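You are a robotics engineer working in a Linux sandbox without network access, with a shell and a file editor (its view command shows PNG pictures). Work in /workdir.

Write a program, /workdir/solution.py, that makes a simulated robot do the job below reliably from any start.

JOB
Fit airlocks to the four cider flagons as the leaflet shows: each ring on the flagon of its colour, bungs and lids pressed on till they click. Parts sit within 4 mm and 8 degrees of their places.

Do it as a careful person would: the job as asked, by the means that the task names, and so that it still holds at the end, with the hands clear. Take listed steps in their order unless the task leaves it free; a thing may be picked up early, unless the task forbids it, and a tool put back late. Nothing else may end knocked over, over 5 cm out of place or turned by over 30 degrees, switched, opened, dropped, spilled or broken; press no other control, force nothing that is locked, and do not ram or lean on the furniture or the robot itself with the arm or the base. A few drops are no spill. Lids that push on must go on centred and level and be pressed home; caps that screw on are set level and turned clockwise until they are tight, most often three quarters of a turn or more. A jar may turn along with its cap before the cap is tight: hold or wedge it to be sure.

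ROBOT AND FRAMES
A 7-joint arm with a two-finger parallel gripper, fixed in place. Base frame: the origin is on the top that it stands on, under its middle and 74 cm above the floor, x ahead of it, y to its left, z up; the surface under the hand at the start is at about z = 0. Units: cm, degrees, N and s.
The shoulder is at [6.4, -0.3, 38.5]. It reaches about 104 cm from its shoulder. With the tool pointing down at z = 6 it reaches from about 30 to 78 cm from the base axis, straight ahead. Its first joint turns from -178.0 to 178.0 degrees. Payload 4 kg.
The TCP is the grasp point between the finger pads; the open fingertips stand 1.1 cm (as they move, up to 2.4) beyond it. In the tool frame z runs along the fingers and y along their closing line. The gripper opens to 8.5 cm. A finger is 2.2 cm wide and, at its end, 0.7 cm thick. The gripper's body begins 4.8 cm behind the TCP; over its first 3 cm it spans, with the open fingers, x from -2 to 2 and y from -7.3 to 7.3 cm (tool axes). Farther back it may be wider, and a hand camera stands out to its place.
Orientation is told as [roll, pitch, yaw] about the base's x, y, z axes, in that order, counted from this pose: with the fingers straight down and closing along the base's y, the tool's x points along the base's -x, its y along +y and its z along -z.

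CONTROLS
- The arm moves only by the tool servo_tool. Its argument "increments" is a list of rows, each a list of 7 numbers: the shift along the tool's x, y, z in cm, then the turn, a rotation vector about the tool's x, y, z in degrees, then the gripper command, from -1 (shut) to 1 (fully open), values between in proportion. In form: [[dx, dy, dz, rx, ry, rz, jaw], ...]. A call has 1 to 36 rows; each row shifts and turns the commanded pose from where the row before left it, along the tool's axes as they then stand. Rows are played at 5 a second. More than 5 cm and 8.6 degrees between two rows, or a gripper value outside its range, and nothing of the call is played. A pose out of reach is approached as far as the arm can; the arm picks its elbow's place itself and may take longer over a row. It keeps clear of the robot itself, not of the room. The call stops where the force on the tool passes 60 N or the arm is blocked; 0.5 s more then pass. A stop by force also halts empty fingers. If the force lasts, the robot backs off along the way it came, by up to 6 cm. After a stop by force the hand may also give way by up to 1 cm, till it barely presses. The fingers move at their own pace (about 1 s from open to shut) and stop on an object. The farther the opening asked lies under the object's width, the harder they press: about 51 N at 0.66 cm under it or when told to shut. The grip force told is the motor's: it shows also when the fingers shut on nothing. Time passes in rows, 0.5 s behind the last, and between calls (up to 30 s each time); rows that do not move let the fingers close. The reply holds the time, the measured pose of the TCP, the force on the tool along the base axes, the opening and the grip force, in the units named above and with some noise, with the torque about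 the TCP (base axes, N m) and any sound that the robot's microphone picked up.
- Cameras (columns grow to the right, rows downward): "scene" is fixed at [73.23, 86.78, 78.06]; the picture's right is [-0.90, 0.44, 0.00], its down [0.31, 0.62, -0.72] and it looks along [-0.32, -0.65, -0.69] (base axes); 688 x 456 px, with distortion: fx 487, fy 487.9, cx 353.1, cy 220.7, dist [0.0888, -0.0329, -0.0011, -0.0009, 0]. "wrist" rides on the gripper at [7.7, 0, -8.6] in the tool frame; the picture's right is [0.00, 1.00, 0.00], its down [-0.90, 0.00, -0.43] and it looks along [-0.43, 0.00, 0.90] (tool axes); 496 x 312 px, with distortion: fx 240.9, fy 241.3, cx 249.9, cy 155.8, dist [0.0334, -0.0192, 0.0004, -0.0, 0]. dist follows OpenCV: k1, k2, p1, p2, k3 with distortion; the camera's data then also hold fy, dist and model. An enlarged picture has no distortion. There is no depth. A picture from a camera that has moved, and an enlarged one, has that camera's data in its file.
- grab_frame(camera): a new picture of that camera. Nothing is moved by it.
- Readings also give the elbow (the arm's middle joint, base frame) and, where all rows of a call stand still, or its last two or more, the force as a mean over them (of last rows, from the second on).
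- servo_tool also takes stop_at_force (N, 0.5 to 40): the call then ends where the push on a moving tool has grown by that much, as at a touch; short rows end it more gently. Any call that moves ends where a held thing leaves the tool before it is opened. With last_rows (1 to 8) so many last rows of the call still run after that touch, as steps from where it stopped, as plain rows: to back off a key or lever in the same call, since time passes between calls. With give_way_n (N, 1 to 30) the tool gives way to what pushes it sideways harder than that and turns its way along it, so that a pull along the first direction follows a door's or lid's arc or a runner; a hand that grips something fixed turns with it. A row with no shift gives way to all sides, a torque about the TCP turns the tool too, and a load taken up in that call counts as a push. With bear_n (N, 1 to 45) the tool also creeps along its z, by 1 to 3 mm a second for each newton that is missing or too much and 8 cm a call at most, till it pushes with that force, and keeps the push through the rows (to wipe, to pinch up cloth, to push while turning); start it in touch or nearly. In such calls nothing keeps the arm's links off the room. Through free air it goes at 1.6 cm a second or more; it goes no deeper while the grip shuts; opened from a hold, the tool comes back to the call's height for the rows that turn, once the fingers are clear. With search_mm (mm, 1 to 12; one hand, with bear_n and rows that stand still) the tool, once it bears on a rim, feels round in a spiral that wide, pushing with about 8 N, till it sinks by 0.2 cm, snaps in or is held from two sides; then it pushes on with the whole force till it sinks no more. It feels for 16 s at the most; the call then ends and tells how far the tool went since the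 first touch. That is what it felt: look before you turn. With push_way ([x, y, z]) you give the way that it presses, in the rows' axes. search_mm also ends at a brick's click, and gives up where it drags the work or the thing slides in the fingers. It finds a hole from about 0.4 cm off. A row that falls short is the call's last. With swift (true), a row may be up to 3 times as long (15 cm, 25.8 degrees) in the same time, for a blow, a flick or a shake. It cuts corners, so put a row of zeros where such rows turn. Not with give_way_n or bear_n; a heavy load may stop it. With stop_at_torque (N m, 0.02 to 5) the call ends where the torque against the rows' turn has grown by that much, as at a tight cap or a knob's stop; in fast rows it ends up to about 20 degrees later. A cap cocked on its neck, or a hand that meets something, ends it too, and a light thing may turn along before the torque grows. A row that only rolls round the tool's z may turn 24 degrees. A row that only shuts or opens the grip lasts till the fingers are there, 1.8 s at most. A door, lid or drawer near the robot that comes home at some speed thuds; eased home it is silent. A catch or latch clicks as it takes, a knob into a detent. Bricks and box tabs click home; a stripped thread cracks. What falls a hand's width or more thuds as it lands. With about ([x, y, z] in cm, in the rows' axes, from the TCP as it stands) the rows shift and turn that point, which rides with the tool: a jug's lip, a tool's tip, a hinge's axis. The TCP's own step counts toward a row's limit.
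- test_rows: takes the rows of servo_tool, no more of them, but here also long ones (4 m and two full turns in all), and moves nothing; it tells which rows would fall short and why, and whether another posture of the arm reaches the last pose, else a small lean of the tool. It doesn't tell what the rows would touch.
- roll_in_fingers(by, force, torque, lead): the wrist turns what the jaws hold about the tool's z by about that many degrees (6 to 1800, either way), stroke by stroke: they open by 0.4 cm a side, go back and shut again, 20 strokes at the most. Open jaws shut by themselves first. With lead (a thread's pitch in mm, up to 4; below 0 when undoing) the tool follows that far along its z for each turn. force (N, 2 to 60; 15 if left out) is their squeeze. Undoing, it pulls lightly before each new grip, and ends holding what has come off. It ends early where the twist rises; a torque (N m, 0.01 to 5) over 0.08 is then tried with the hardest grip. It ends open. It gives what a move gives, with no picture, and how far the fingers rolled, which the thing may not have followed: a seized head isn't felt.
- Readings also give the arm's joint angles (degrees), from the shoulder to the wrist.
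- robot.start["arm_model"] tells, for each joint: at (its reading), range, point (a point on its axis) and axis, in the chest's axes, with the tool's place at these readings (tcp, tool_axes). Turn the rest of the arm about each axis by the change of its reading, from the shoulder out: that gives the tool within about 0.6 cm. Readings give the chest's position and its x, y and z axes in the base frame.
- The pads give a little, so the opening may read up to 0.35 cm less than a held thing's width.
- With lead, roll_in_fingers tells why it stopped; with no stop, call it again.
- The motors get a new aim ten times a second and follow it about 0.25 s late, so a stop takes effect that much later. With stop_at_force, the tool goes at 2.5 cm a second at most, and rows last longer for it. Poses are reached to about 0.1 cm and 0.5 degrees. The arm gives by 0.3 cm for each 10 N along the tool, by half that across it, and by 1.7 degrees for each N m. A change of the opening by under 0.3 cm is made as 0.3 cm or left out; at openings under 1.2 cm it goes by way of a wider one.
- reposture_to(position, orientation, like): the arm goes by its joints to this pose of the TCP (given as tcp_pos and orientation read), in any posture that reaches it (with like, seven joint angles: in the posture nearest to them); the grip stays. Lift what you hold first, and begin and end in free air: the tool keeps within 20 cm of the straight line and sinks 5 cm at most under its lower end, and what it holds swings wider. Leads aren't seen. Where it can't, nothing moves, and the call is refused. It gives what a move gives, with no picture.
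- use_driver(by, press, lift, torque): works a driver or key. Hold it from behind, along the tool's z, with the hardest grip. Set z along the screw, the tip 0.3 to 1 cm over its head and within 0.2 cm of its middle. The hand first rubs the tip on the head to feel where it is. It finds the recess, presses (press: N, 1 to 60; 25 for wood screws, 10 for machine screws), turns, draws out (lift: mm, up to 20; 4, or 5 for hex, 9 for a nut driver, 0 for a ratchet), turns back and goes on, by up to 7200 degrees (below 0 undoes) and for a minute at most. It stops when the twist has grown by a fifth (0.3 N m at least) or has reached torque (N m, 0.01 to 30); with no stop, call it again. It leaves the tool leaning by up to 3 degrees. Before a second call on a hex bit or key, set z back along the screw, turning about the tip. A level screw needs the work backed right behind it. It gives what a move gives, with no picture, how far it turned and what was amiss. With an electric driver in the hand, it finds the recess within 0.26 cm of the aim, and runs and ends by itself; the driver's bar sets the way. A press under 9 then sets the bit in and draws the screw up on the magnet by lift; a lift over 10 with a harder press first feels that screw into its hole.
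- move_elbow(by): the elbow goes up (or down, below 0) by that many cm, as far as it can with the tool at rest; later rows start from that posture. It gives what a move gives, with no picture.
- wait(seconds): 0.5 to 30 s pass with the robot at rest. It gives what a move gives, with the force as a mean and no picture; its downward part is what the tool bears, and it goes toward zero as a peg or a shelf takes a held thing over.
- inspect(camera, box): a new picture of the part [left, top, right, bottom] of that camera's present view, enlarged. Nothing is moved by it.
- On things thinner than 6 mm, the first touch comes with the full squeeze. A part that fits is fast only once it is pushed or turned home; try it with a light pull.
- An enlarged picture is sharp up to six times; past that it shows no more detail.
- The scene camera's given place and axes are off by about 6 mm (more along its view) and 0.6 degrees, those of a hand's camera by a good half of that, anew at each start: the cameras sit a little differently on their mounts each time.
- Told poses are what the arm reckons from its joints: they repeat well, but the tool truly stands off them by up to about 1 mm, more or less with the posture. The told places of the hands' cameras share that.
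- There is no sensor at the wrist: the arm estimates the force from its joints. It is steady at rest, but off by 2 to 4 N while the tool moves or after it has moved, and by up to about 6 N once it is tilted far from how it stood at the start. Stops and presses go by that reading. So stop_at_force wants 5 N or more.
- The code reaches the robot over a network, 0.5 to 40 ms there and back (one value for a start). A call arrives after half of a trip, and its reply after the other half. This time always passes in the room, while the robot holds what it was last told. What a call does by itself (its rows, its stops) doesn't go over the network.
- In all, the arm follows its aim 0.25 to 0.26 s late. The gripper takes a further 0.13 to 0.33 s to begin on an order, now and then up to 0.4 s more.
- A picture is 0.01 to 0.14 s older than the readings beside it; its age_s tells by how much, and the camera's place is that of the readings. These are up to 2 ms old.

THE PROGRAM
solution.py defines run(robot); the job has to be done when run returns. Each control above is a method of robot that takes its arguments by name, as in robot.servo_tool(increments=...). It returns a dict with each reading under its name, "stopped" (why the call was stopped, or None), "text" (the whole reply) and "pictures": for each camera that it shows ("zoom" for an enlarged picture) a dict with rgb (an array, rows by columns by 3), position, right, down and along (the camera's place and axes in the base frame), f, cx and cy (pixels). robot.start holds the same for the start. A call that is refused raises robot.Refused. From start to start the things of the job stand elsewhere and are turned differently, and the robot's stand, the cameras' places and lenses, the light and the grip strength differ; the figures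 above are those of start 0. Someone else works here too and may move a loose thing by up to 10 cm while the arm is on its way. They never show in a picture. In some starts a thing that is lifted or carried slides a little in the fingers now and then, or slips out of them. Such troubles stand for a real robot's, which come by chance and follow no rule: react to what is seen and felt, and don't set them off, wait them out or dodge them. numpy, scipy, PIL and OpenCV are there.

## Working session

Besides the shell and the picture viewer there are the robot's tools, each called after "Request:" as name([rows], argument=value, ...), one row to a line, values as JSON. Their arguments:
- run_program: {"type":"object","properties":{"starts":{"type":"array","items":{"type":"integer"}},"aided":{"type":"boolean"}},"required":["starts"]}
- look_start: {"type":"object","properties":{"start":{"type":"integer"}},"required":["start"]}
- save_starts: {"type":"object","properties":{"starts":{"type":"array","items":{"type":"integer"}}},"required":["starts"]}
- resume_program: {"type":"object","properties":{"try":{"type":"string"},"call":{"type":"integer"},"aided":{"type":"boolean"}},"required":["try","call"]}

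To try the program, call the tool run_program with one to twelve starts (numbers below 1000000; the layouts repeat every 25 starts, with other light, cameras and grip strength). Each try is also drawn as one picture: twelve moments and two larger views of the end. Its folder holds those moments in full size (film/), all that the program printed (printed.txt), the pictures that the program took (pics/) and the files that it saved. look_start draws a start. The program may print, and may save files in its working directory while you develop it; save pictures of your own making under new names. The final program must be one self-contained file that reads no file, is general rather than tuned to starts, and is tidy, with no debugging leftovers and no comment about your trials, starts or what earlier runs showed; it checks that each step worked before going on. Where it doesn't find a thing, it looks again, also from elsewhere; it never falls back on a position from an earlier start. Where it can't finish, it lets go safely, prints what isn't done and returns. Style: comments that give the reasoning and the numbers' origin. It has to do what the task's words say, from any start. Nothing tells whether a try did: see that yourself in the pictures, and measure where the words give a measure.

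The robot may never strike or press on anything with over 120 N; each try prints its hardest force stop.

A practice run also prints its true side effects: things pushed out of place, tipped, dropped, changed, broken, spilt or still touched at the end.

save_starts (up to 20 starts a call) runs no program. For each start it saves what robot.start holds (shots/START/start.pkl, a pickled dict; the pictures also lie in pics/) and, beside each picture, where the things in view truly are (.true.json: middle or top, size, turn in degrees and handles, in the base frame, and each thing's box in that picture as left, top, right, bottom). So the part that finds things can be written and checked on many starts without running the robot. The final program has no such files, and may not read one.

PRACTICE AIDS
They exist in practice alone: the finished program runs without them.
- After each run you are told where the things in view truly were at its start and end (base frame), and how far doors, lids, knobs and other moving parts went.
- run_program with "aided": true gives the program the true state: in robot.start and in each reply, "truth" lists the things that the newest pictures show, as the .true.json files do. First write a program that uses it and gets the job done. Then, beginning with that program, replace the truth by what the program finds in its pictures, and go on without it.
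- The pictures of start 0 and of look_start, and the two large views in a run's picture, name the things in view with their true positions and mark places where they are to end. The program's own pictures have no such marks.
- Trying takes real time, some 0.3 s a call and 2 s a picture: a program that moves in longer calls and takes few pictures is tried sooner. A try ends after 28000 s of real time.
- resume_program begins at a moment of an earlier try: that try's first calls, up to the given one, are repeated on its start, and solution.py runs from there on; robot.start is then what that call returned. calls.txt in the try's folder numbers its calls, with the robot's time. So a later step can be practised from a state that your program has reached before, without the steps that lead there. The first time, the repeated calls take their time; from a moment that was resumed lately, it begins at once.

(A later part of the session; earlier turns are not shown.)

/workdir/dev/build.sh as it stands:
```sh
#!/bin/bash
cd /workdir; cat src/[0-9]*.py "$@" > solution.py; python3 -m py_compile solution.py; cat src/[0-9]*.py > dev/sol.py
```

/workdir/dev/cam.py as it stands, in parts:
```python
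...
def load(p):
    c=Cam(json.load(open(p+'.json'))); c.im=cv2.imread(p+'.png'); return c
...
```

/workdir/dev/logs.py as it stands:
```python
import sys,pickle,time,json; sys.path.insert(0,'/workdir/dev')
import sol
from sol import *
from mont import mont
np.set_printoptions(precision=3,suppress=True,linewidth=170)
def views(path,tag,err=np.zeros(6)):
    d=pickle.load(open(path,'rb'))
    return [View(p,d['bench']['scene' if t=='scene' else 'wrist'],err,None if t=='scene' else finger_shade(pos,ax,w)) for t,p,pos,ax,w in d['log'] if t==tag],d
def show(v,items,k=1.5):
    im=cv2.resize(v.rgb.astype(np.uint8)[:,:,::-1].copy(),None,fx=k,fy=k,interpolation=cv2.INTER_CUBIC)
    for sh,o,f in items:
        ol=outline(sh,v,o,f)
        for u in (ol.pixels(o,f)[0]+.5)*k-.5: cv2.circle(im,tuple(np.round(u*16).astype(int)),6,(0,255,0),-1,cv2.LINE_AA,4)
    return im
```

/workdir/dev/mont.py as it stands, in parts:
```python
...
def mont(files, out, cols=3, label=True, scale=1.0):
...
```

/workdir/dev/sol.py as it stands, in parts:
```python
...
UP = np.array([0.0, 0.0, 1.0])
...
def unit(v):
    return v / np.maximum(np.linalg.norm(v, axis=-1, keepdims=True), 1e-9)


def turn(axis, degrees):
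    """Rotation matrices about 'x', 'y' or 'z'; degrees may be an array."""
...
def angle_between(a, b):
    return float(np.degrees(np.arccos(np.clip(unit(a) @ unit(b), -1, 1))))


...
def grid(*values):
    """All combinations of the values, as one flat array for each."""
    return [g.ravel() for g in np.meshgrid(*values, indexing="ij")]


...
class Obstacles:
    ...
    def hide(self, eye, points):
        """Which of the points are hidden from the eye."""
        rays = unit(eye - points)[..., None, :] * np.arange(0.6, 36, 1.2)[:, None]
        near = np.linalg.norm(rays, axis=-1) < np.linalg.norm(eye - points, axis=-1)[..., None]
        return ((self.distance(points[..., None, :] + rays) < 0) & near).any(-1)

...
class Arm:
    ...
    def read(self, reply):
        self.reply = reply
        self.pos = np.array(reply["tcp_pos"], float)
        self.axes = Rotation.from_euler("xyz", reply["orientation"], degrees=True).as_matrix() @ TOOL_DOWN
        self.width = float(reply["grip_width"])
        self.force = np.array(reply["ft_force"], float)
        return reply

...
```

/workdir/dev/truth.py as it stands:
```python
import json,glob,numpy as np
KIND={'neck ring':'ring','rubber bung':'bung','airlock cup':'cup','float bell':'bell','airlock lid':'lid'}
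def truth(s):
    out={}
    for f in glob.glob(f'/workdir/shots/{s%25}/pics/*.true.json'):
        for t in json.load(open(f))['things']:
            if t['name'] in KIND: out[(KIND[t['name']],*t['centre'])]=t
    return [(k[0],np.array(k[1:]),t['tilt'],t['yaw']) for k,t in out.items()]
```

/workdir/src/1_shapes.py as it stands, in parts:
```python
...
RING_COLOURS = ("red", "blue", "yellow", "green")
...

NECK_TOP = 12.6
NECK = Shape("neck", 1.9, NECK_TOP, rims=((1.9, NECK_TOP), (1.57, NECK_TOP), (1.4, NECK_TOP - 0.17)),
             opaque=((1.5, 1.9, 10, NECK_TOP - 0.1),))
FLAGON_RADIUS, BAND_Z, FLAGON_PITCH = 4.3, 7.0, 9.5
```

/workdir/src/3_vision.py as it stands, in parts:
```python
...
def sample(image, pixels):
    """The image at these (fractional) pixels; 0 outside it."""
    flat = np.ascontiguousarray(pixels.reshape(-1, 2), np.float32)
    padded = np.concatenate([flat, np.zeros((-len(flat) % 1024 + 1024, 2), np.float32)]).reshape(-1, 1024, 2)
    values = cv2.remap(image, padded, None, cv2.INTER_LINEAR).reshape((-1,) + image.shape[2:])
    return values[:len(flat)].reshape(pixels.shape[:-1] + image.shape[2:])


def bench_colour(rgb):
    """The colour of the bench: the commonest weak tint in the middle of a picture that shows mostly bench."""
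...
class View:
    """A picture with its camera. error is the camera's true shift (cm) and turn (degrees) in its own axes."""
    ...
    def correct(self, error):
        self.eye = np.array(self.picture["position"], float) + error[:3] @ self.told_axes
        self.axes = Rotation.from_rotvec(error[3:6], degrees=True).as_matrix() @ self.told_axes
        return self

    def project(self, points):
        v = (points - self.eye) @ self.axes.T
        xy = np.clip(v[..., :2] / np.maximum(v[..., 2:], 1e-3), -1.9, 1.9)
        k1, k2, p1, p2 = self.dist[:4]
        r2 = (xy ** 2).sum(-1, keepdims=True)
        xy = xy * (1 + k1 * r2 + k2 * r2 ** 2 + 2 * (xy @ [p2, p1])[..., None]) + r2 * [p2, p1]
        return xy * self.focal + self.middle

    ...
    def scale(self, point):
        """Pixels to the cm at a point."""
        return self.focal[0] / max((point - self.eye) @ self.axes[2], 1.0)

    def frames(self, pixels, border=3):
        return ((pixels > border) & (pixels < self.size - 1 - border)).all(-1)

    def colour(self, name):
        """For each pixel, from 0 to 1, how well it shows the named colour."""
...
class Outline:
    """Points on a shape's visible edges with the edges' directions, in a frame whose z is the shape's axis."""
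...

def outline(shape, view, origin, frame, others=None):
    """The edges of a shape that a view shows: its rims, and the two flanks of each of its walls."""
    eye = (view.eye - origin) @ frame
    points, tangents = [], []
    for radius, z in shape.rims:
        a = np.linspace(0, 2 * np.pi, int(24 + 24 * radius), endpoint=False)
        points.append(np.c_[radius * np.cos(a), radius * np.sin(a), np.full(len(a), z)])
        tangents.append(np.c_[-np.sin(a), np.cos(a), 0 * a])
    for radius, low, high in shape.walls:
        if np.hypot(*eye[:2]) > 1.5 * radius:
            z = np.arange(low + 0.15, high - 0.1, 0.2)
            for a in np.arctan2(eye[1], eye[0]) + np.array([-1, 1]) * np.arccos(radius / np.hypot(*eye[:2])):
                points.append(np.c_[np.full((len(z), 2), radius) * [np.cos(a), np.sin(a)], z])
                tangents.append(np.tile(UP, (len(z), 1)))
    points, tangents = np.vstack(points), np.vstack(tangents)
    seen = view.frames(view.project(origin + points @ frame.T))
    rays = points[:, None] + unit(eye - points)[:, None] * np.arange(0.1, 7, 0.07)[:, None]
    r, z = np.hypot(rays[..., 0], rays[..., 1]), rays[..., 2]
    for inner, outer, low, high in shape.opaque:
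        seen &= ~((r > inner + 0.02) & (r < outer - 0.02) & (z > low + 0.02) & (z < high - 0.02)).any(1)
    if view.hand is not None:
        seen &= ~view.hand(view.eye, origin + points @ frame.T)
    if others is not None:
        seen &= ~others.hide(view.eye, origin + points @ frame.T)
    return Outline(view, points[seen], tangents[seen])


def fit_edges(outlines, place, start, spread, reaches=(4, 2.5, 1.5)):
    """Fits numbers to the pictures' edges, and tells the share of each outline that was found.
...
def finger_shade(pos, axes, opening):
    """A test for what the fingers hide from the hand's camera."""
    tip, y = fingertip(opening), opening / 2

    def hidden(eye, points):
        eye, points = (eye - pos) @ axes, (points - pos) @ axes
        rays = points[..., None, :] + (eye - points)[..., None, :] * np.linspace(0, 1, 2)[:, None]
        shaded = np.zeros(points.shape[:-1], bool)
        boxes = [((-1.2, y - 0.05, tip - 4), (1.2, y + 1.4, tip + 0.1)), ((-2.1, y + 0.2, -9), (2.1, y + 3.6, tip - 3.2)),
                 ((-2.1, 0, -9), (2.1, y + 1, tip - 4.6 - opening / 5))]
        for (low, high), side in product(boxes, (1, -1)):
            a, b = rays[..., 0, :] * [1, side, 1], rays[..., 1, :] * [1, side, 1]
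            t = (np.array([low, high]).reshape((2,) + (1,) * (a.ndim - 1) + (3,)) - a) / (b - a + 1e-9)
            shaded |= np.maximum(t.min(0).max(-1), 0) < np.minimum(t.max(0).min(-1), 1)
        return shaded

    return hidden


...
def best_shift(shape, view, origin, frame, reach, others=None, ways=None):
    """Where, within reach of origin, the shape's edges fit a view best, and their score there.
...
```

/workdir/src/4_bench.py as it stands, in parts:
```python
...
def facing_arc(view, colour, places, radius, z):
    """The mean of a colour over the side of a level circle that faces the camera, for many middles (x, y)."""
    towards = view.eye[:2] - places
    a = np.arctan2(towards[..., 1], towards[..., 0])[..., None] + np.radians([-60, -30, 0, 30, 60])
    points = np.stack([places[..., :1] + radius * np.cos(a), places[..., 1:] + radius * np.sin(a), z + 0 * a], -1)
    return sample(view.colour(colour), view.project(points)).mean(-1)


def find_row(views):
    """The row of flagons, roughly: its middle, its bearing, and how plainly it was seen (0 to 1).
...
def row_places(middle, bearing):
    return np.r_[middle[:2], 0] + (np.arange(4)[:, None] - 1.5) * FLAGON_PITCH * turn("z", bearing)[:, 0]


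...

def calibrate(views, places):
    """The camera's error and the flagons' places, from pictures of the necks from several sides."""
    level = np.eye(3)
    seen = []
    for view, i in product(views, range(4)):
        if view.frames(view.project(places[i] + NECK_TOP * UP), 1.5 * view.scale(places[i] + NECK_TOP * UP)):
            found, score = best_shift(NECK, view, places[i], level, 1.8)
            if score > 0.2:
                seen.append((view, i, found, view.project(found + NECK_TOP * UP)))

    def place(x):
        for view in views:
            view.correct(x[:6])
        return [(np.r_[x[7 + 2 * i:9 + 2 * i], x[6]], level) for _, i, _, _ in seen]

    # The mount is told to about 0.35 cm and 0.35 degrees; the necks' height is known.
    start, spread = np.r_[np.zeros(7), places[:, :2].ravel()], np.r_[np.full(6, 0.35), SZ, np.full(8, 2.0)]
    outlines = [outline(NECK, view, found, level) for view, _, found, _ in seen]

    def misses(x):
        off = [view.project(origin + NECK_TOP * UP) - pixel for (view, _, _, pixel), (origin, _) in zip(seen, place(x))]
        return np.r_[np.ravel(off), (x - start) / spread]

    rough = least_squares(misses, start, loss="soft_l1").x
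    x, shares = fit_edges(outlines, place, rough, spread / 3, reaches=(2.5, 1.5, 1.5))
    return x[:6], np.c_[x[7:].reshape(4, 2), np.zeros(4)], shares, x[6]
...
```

View /tmp/m.png

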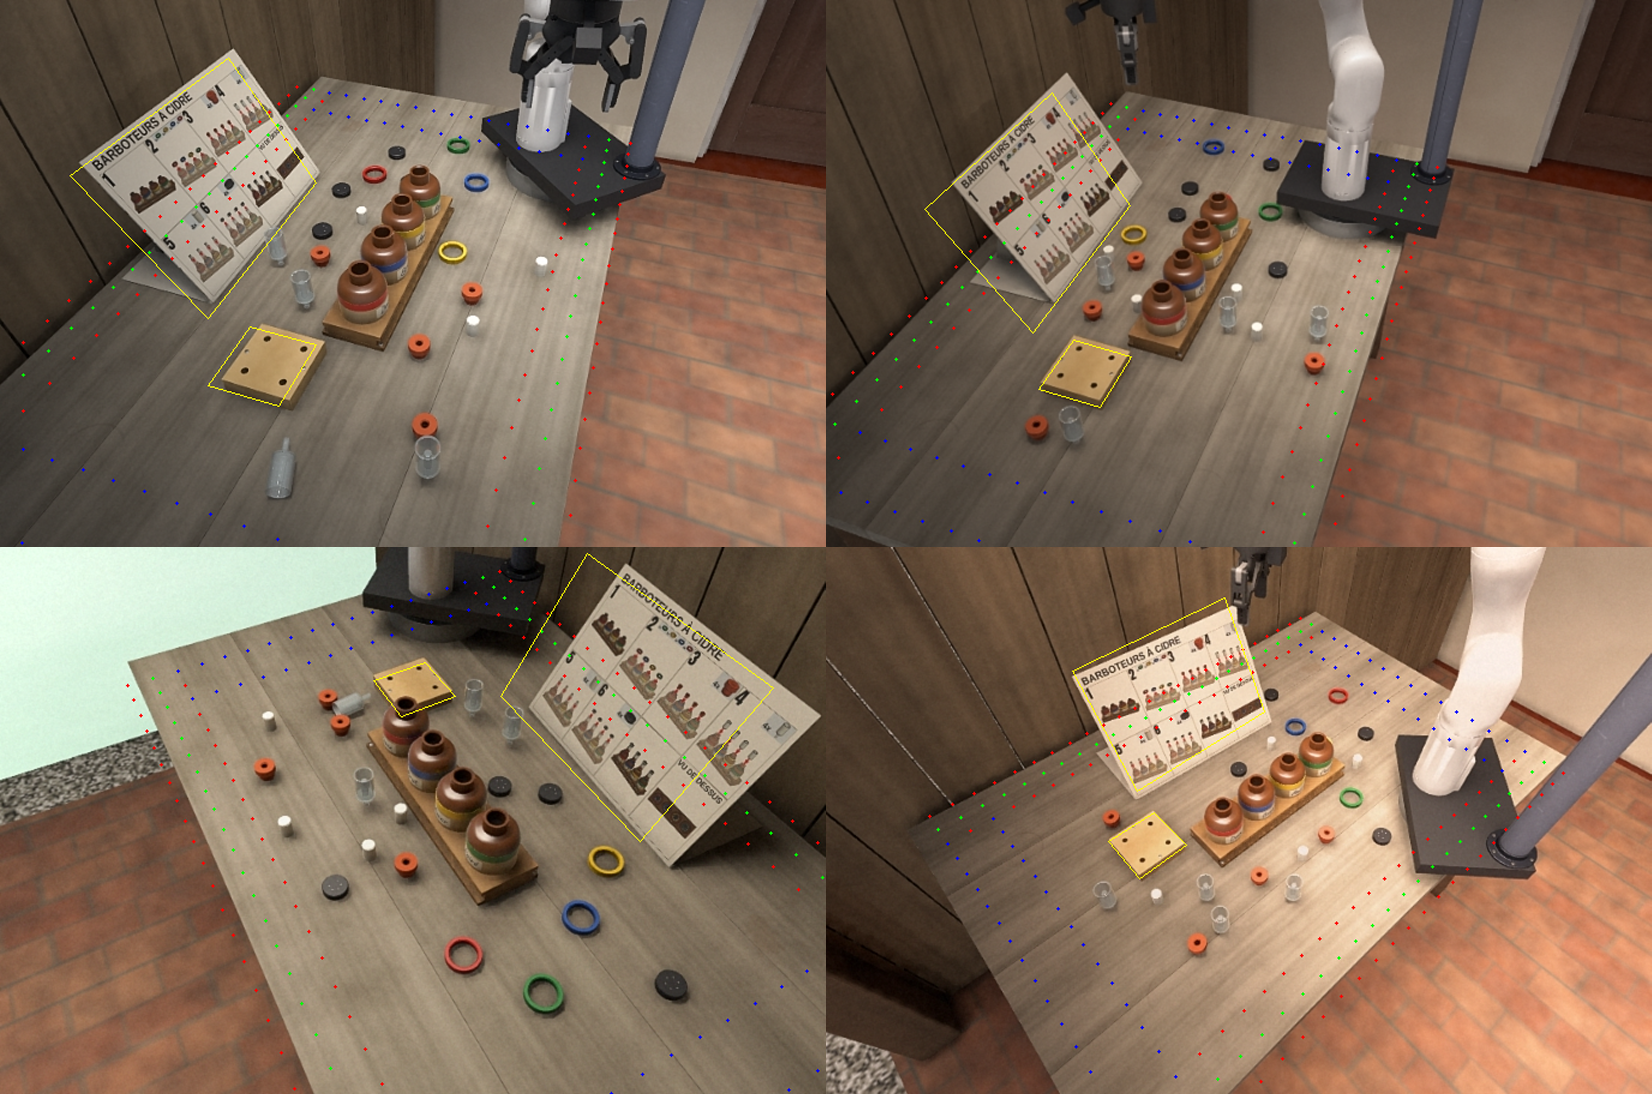

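```bash
cd /workdir
python3 - <<'E'
s=open('src/4_bench.py').read()
s=s[:s.index('def calibrate')]
s+='''def border(corners):
    """The edges of a flat thing with these corners: points on them, and their directions there."""
    corners = np.array(corners, float)
    sides = np.roll(corners, -1, 0) - corners
    steps = np.linspace(0.04, 0.96, 24)
    return (corners[:, None] + steps[:, None] * sides[:, None]).reshape(-1, 3), np.repeat(unit(sides), len(steps), 0)


def seen_border(view, corners, origin, frame):
    points, tangents = border(corners)
    placed = origin + points @ frame.T
    seen = view.frames(view.project(placed)) & (True if view.hand is None else ~view.hand(view.eye, placed))
    return Outline(view, points[seen], tangents[seen])


def search_border(view, corners, middle, reach, bearings):
    """The place and bearing, near those given, at which a flat thing's edges fit a view best, and their score."""
    edges, pixel = Outline(view, *border(corners)), 1 / view.scale(middle)
    for blur in (3.0, 1.2):
        steps = np.arange(-reach, reach + 1e-6, 1.2 * blur * pixel)
        places = middle + np.column_stack(grid(steps, steps, [0]))
        scores = np.array([edges.score(places, turn("z", bearing), blur) for bearing in bearings])
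        i, j = np.unravel_index(scores.argmax(), scores.shape)
        middle, reach, bearings = places[j], 8 * pixel, bearings[i] + np.arange(-3, 3.1, 0.5)
    return middle, bearings[len(bearings) // 2], float(scores.max())


def refine_border(views, corners, middle, bearing):
    """The place and bearing of a flat thing, fitted to all the pictures that show a good part of its edges."""
    outlines = [seen_border(view, corners, middle, turn("z", bearing)) for view in views]
    outlines = [o for o in outlines if len(o.points) > 15]
    if not outlines:
        return middle, bearing
    x, _ = fit_edges(outlines, lambda x: [(np.r_[x[:2], 0], turn("z", x[2]))] * len(outlines),
                     np.r_[middle[:2], bearing], [1.5, 1.5, 2], reaches=(12, 7, 3))
    return np.r_[x[:2], 0], x[2]


def find_leaflet(view, middle, bearing):
    """The middle of the leaflet's foot, its bearing and its score; it faces the row from one side or the other."""
    return max((search_border(view, LEAFLET, np.r_[middle[:2], 0] - 25 * turn("z", side)[:, 1], 16,
                              side + np.arange(-12, 13, 3.0)) for side in (bearing, bearing + 180)), key=lambda f: f[2])


def find_block(view, middle, bearing):
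    """The same for the wooden block: the squarest patch of bare wood beside the tray."""
    steps = np.arange(-50, 50.1, 1.0)
    offsets = np.column_stack(grid(steps, steps, [0]))
    offsets = offsets[(np.abs(offsets[:, 0]) > TRAY[0] + 4) | (np.abs(offsets[:, 1]) > TRAY[1] + 4)]
    places = np.r_[middle[:2], 0] + offsets @ turn("z", bearing).T
    top = np.column_stack(grid([-4, -1.5, 1.5, 4], [-4, -1.5, 1.5, 4], [BLOCK_TOP]))
    edges = Outline(view, *border(BLOCK))
    wood = sample(view.colour("wood"), view.project(places[:, None] + top)).mean(1)
    rough = places[(wood * edges.score(places, turn("z", bearing), 3.0)).argmax()]
    return search_border(view, BLOCK, rough, 3, bearing + np.arange(-45, 45, 5.0))


def read_bands(views, places, others):
    """The colour of each flagon's band: of all ways to deal out the four colours, the one that fits best."""
    votes = np.zeros((4, 4))
    for view, (i, place) in product(views, enumerate(places)):
        band = place + BAND_Z * UP + (FLAGON_RADIUS + 0.5) * unit((view.eye - place) * [1, 1, 0])
        if 25 < angle_between(view.eye - band, UP) and not hidden(view, band[None], others)[0]:
            votes[i] += [facing_arc(view, c, place[:2], FLAGON_RADIUS, BAND_Z) for c in RING_COLOURS]
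    order = max(permutations(range(4)), key=lambda order: np.sqrt(votes[range(4), order]).sum())
    return [RING_COLOURS[c] for c in order]


def calibrate(views, marks):
    """The camera's error and the true places of upright things (shape, origin), from pictures from many sides.

    Only the middles of their outlines count, so the result doesn't hang on their radii.
    """
    level, sights = np.eye(3), []
    for view, (i, (shape, origin)) in product(views, enumerate(marks)):
        top = origin + shape.height * UP
        if view.frames(view.project(top), 1.2 * shape.radius * view.scale(top)) and angle_between(view.eye - top, UP) < 55:
            found, score = best_shift(shape, view, origin, level, 0.9)
            if score > 0.4:
                x, (share,) = fit_edges([outline(shape, view, found, level)], lambda x: [(np.r_[x, origin[2]], level)],
                                        found[:2], [1, 1], reaches=(1.5, 1.5))
                if share > 0.6:
                    sights.append((view, i, view.project(np.r_[x, top[2]])))
    tops = np.array([origin + shape.height * UP for shape, origin in marks])

    def residuals(x):
        for view in views:
            view.correct(x[:6])
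        moved = tops + np.c_[x[7:].reshape(-1, 2), np.full(len(tops), x[6])]
        # A middle is measured to about 0.25 px. The mount is told to about 0.4 cm and degrees, heights to 0.1 cm.
        misses = np.ravel([view.project(moved[i]) - pixel for view, i, pixel in sights]) / 0.25
        return np.r_[np.sign(misses) * np.sqrt(2 * np.log1p(misses ** 2 / 2)), x[:6] / 0.4, x[6] / 0.1, x[7:] / 1.0]

    x = least_squares(residuals, np.zeros(7 + 2 * len(marks))).x
    residuals(x)
    return x[:6], [origin + np.r_[shift, 0] for (_, origin), shift in zip(marks, x[7:].reshape(-1, 2))], x[6], len(sights), np.median(np.abs(residuals(x)[:2*len(sights)]))*.25


'''
open('src/4_bench.py','w').write(s)
s=open('src/1_shapes.py').read()
s=s.replace('''FLAGON_RADIUS, BAND_Z, FLAGON_PITCH = 4.3, 7.0, 9.5
''','''FLAGON_RADIUS, BAND_Z, FLAGON_PITCH = 4.3, 7.0, 9.5
TRAY = np.array([19.7, 5.8, 3.2])  # half its length, half its width, and its height
BLOCK_TOP = 3.05
BLOCK = [(x, y, BLOCK_TOP) for x, y in ((-5.95, -5.95), (5.95, -5.95), (5.95, 5.95), (-5.95, 5.95))]
LEAFLET = [(-21, 0, 0.1), (21, 0, 0.1), (21, -15.1, 26.3), (-21, -15.1, 26.3)]  # it faces +y and leans back by 30
''').replace('NECK_TOP = 12.6','NECK_TOP = 12.7')
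s=s.replace('rims=((1.9, NECK_TOP), (1.57, NECK_TOP), (1.4, NECK_TOP - 0.17))','rims=((1.88, NECK_TOP), (1.55, NECK_TOP), (1.39, NECK_TOP - 0.17))').replace('(1.5, 1.9, 10,','(1.5, 1.88, 10,')
open('src/1_shapes.py','w').write(s)
s=open('src/3_vision.py').read()
s=s.replace('''def outline(shape''','''def hidden(view, points, others=None):
    """Which points lie outside a picture, or behind the fingers or the other things."""
    lost = ~view.frames(view.project(points))
    if view.hand is not None:
        lost |= view.hand(view.eye, points)
    return lost if others is None else lost | others.hide(view.eye, points)


def outline(shape''')
s=s.replace('''    seen = view.frames(view.project(origin + points @ frame.T))
    rays''','''    seen = ~hidden(view, origin + points @ frame.T, others)
    rays''').replace('''    if view.hand is not None:
        seen &= ~view.hand(view.eye, origin + points @ frame.T)
    if others is not None:
        seen &= ~others.hide(view.eye, origin + points @ frame.T)
''','').replace("    def hidden(eye, points):","    def shade(eye, points):").replace("    return hidden\n","    return shade\n")
open('src/3_vision.py','w').write(s)
s=open('src/4_bench.py').read()
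s=s.replace('''    placed = origin + points @ frame.T
    seen = view.frames(view.project(placed)) & (True if view.hand is None else ~view.hand(view.eye, placed))
''','''    seen = ~hidden(view, origin + points @ frame.T)
''')
open('src/4_bench.py','w').write(s)
E
dev/build.sh
cat > /tmp/b.py <<'E'
import sys; sys.path.insert(0,'/workdir/dev')
from logs import *
ims=[]
for s in range(13):
    st=pickle.load(open(f'shots/{s}/start.pkl','rb')); p=st['pictures']['scene']
    v=View(p,bench_colour(p['rgb'])); t=time.time()
    o,b,sc=find_row([v]); t1=time.time()
    L=find_leaflet(v,o,b); t2=time.time(); B=find_block(v,o,b)
    T=turn('z',L[1]); O=np.r_[o,0]
    print(s,o,b,round(sc,2),'leaf',((L[0]-O)@T)[:2],L[1],round(L[2],2),'block',((B[0]-O)@T)[:2],B[1],round(B[2],2),np.diff([t,t1,t2,time.time()]).round(1),read_bands([v],row_places(o,L[1]),None))
    im=v.rgb.astype(np.uint8)[:,:,::-1].copy()
    for C,F in ((LEAFLET,L),(BLOCK,B)):
        cv2.polylines(im,[v.project(F[0]+np.array(C)@turn('z',F[1]).T).astype(np.int32)],True,(0,255,0))
    ims.append(im)
mont(ims[1:],'/tmp/m.png',4,scale=.62)
E
python3 /tmp/b.py
```

```text
0 [42.1 10.3] 45.0 0.79 leaf [  0.121 -26.877] 43.5 0.85 block [30.211 -7.708] 45.0 0.85 [1.4 0.5 0.2] ['green', 'yellow', 'blue', 'red']
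1 [49.9  8.5] 45.0 0.79 leaf [ -2.226 -25.321] 48.5 0.68 block [ 29.728 -10.817] 45.0 0.85 [1.4 0.4 0.2] ['green', 'yellow', 'blue', 'red']
2 [ 32.5 -23.9] 0.0 0.78 leaf [ -5.876 -24.864] 0.0 0.85 block [29.845 -8.678] -0.5 0.84 [1.4 0.4 0.2] ['green', 'yellow', 'blue', 'red']
3 [51.1  9.1] 45.0 0.77 leaf [ -1.579 -27.336] 43.0 0.87 block [30.254 -7.554] 44.5 0.86 [1.4 0.4 0.3] ['green', 'yellow', 'blue', 'red']
4 [52.3 25.9] 43.5 0.77 leaf [  2.42  -25.705] 47.0 0.89 block [28.876 -9.139] 45.5 0.84 [1.4 0.5 0.3] ['green', 'yellow', 'blue', 'red']
5 [40.9  1.9] 45.0 0.75 leaf [  0.572 -24.766] 44.0 0.86 block [29.031 -8.314] 44.5 0.8 [1.4 0.5 0.3] ['green', 'yellow', 'blue', 'red']
6 [45.1  5.5] 43.5 0.74 leaf [  3.05 -25.4 ] 46.0 0.89 block [29.06  -9.291] 44.5 0.83 [1.5 0.5 0.3] ['green', 'yellow', 'blue', 'red']
7 [52.3 15.7] 45.0 0.64 leaf [ -7.91  -25.949] 224.0 0.76 block [28.29  -8.133] 45.5 0.8 [1.4 0.6 0.3] ['green', 'yellow', 'blue', 'red']
8 [52.9 10.3] 45.0 0.76 leaf [ -0.293 -25.527] 43.5 0.89 block [29.836 -7.998] 45.0 0.85 [1.5 0.4 0.3] ['green', 'yellow', 'blue', 'red']
9 [43.9 18.7] 43.5 0.8 leaf [  1.191 -26.176] 43.5 0.9 block [29.447 -7.928] 44.5 0.81 [1.6 0.6 0.3] ['green', 'yellow', 'blue', 'red']
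10 [51.7 19.3] 43.5 0.83 leaf [ -3.208 -24.21 ] 47.0 0.86 block [ 13.227 -46.591] 6.5 0.33 [1.4 0.4 0.3] ['green', 'yellow', 'blue', 'red']
11 [40.9 -0.5] 45.0 0.71 leaf [  4.583 -20.538] 41.0 0.84 block [ 27.441 -48.858] 37.0 0.42 [1.4 0.3 0.2] ['green', 'yellow', 'red', 'blue']
12 [37.3 -0.5] 43.5 0.82 leaf [  0.355 -24.728] 45.0 0.88 block [28.752 -8.326] 45.0 0.83 [1.4 0.4 0.2] ['green', 'yellow', 'blue', 'red']
```

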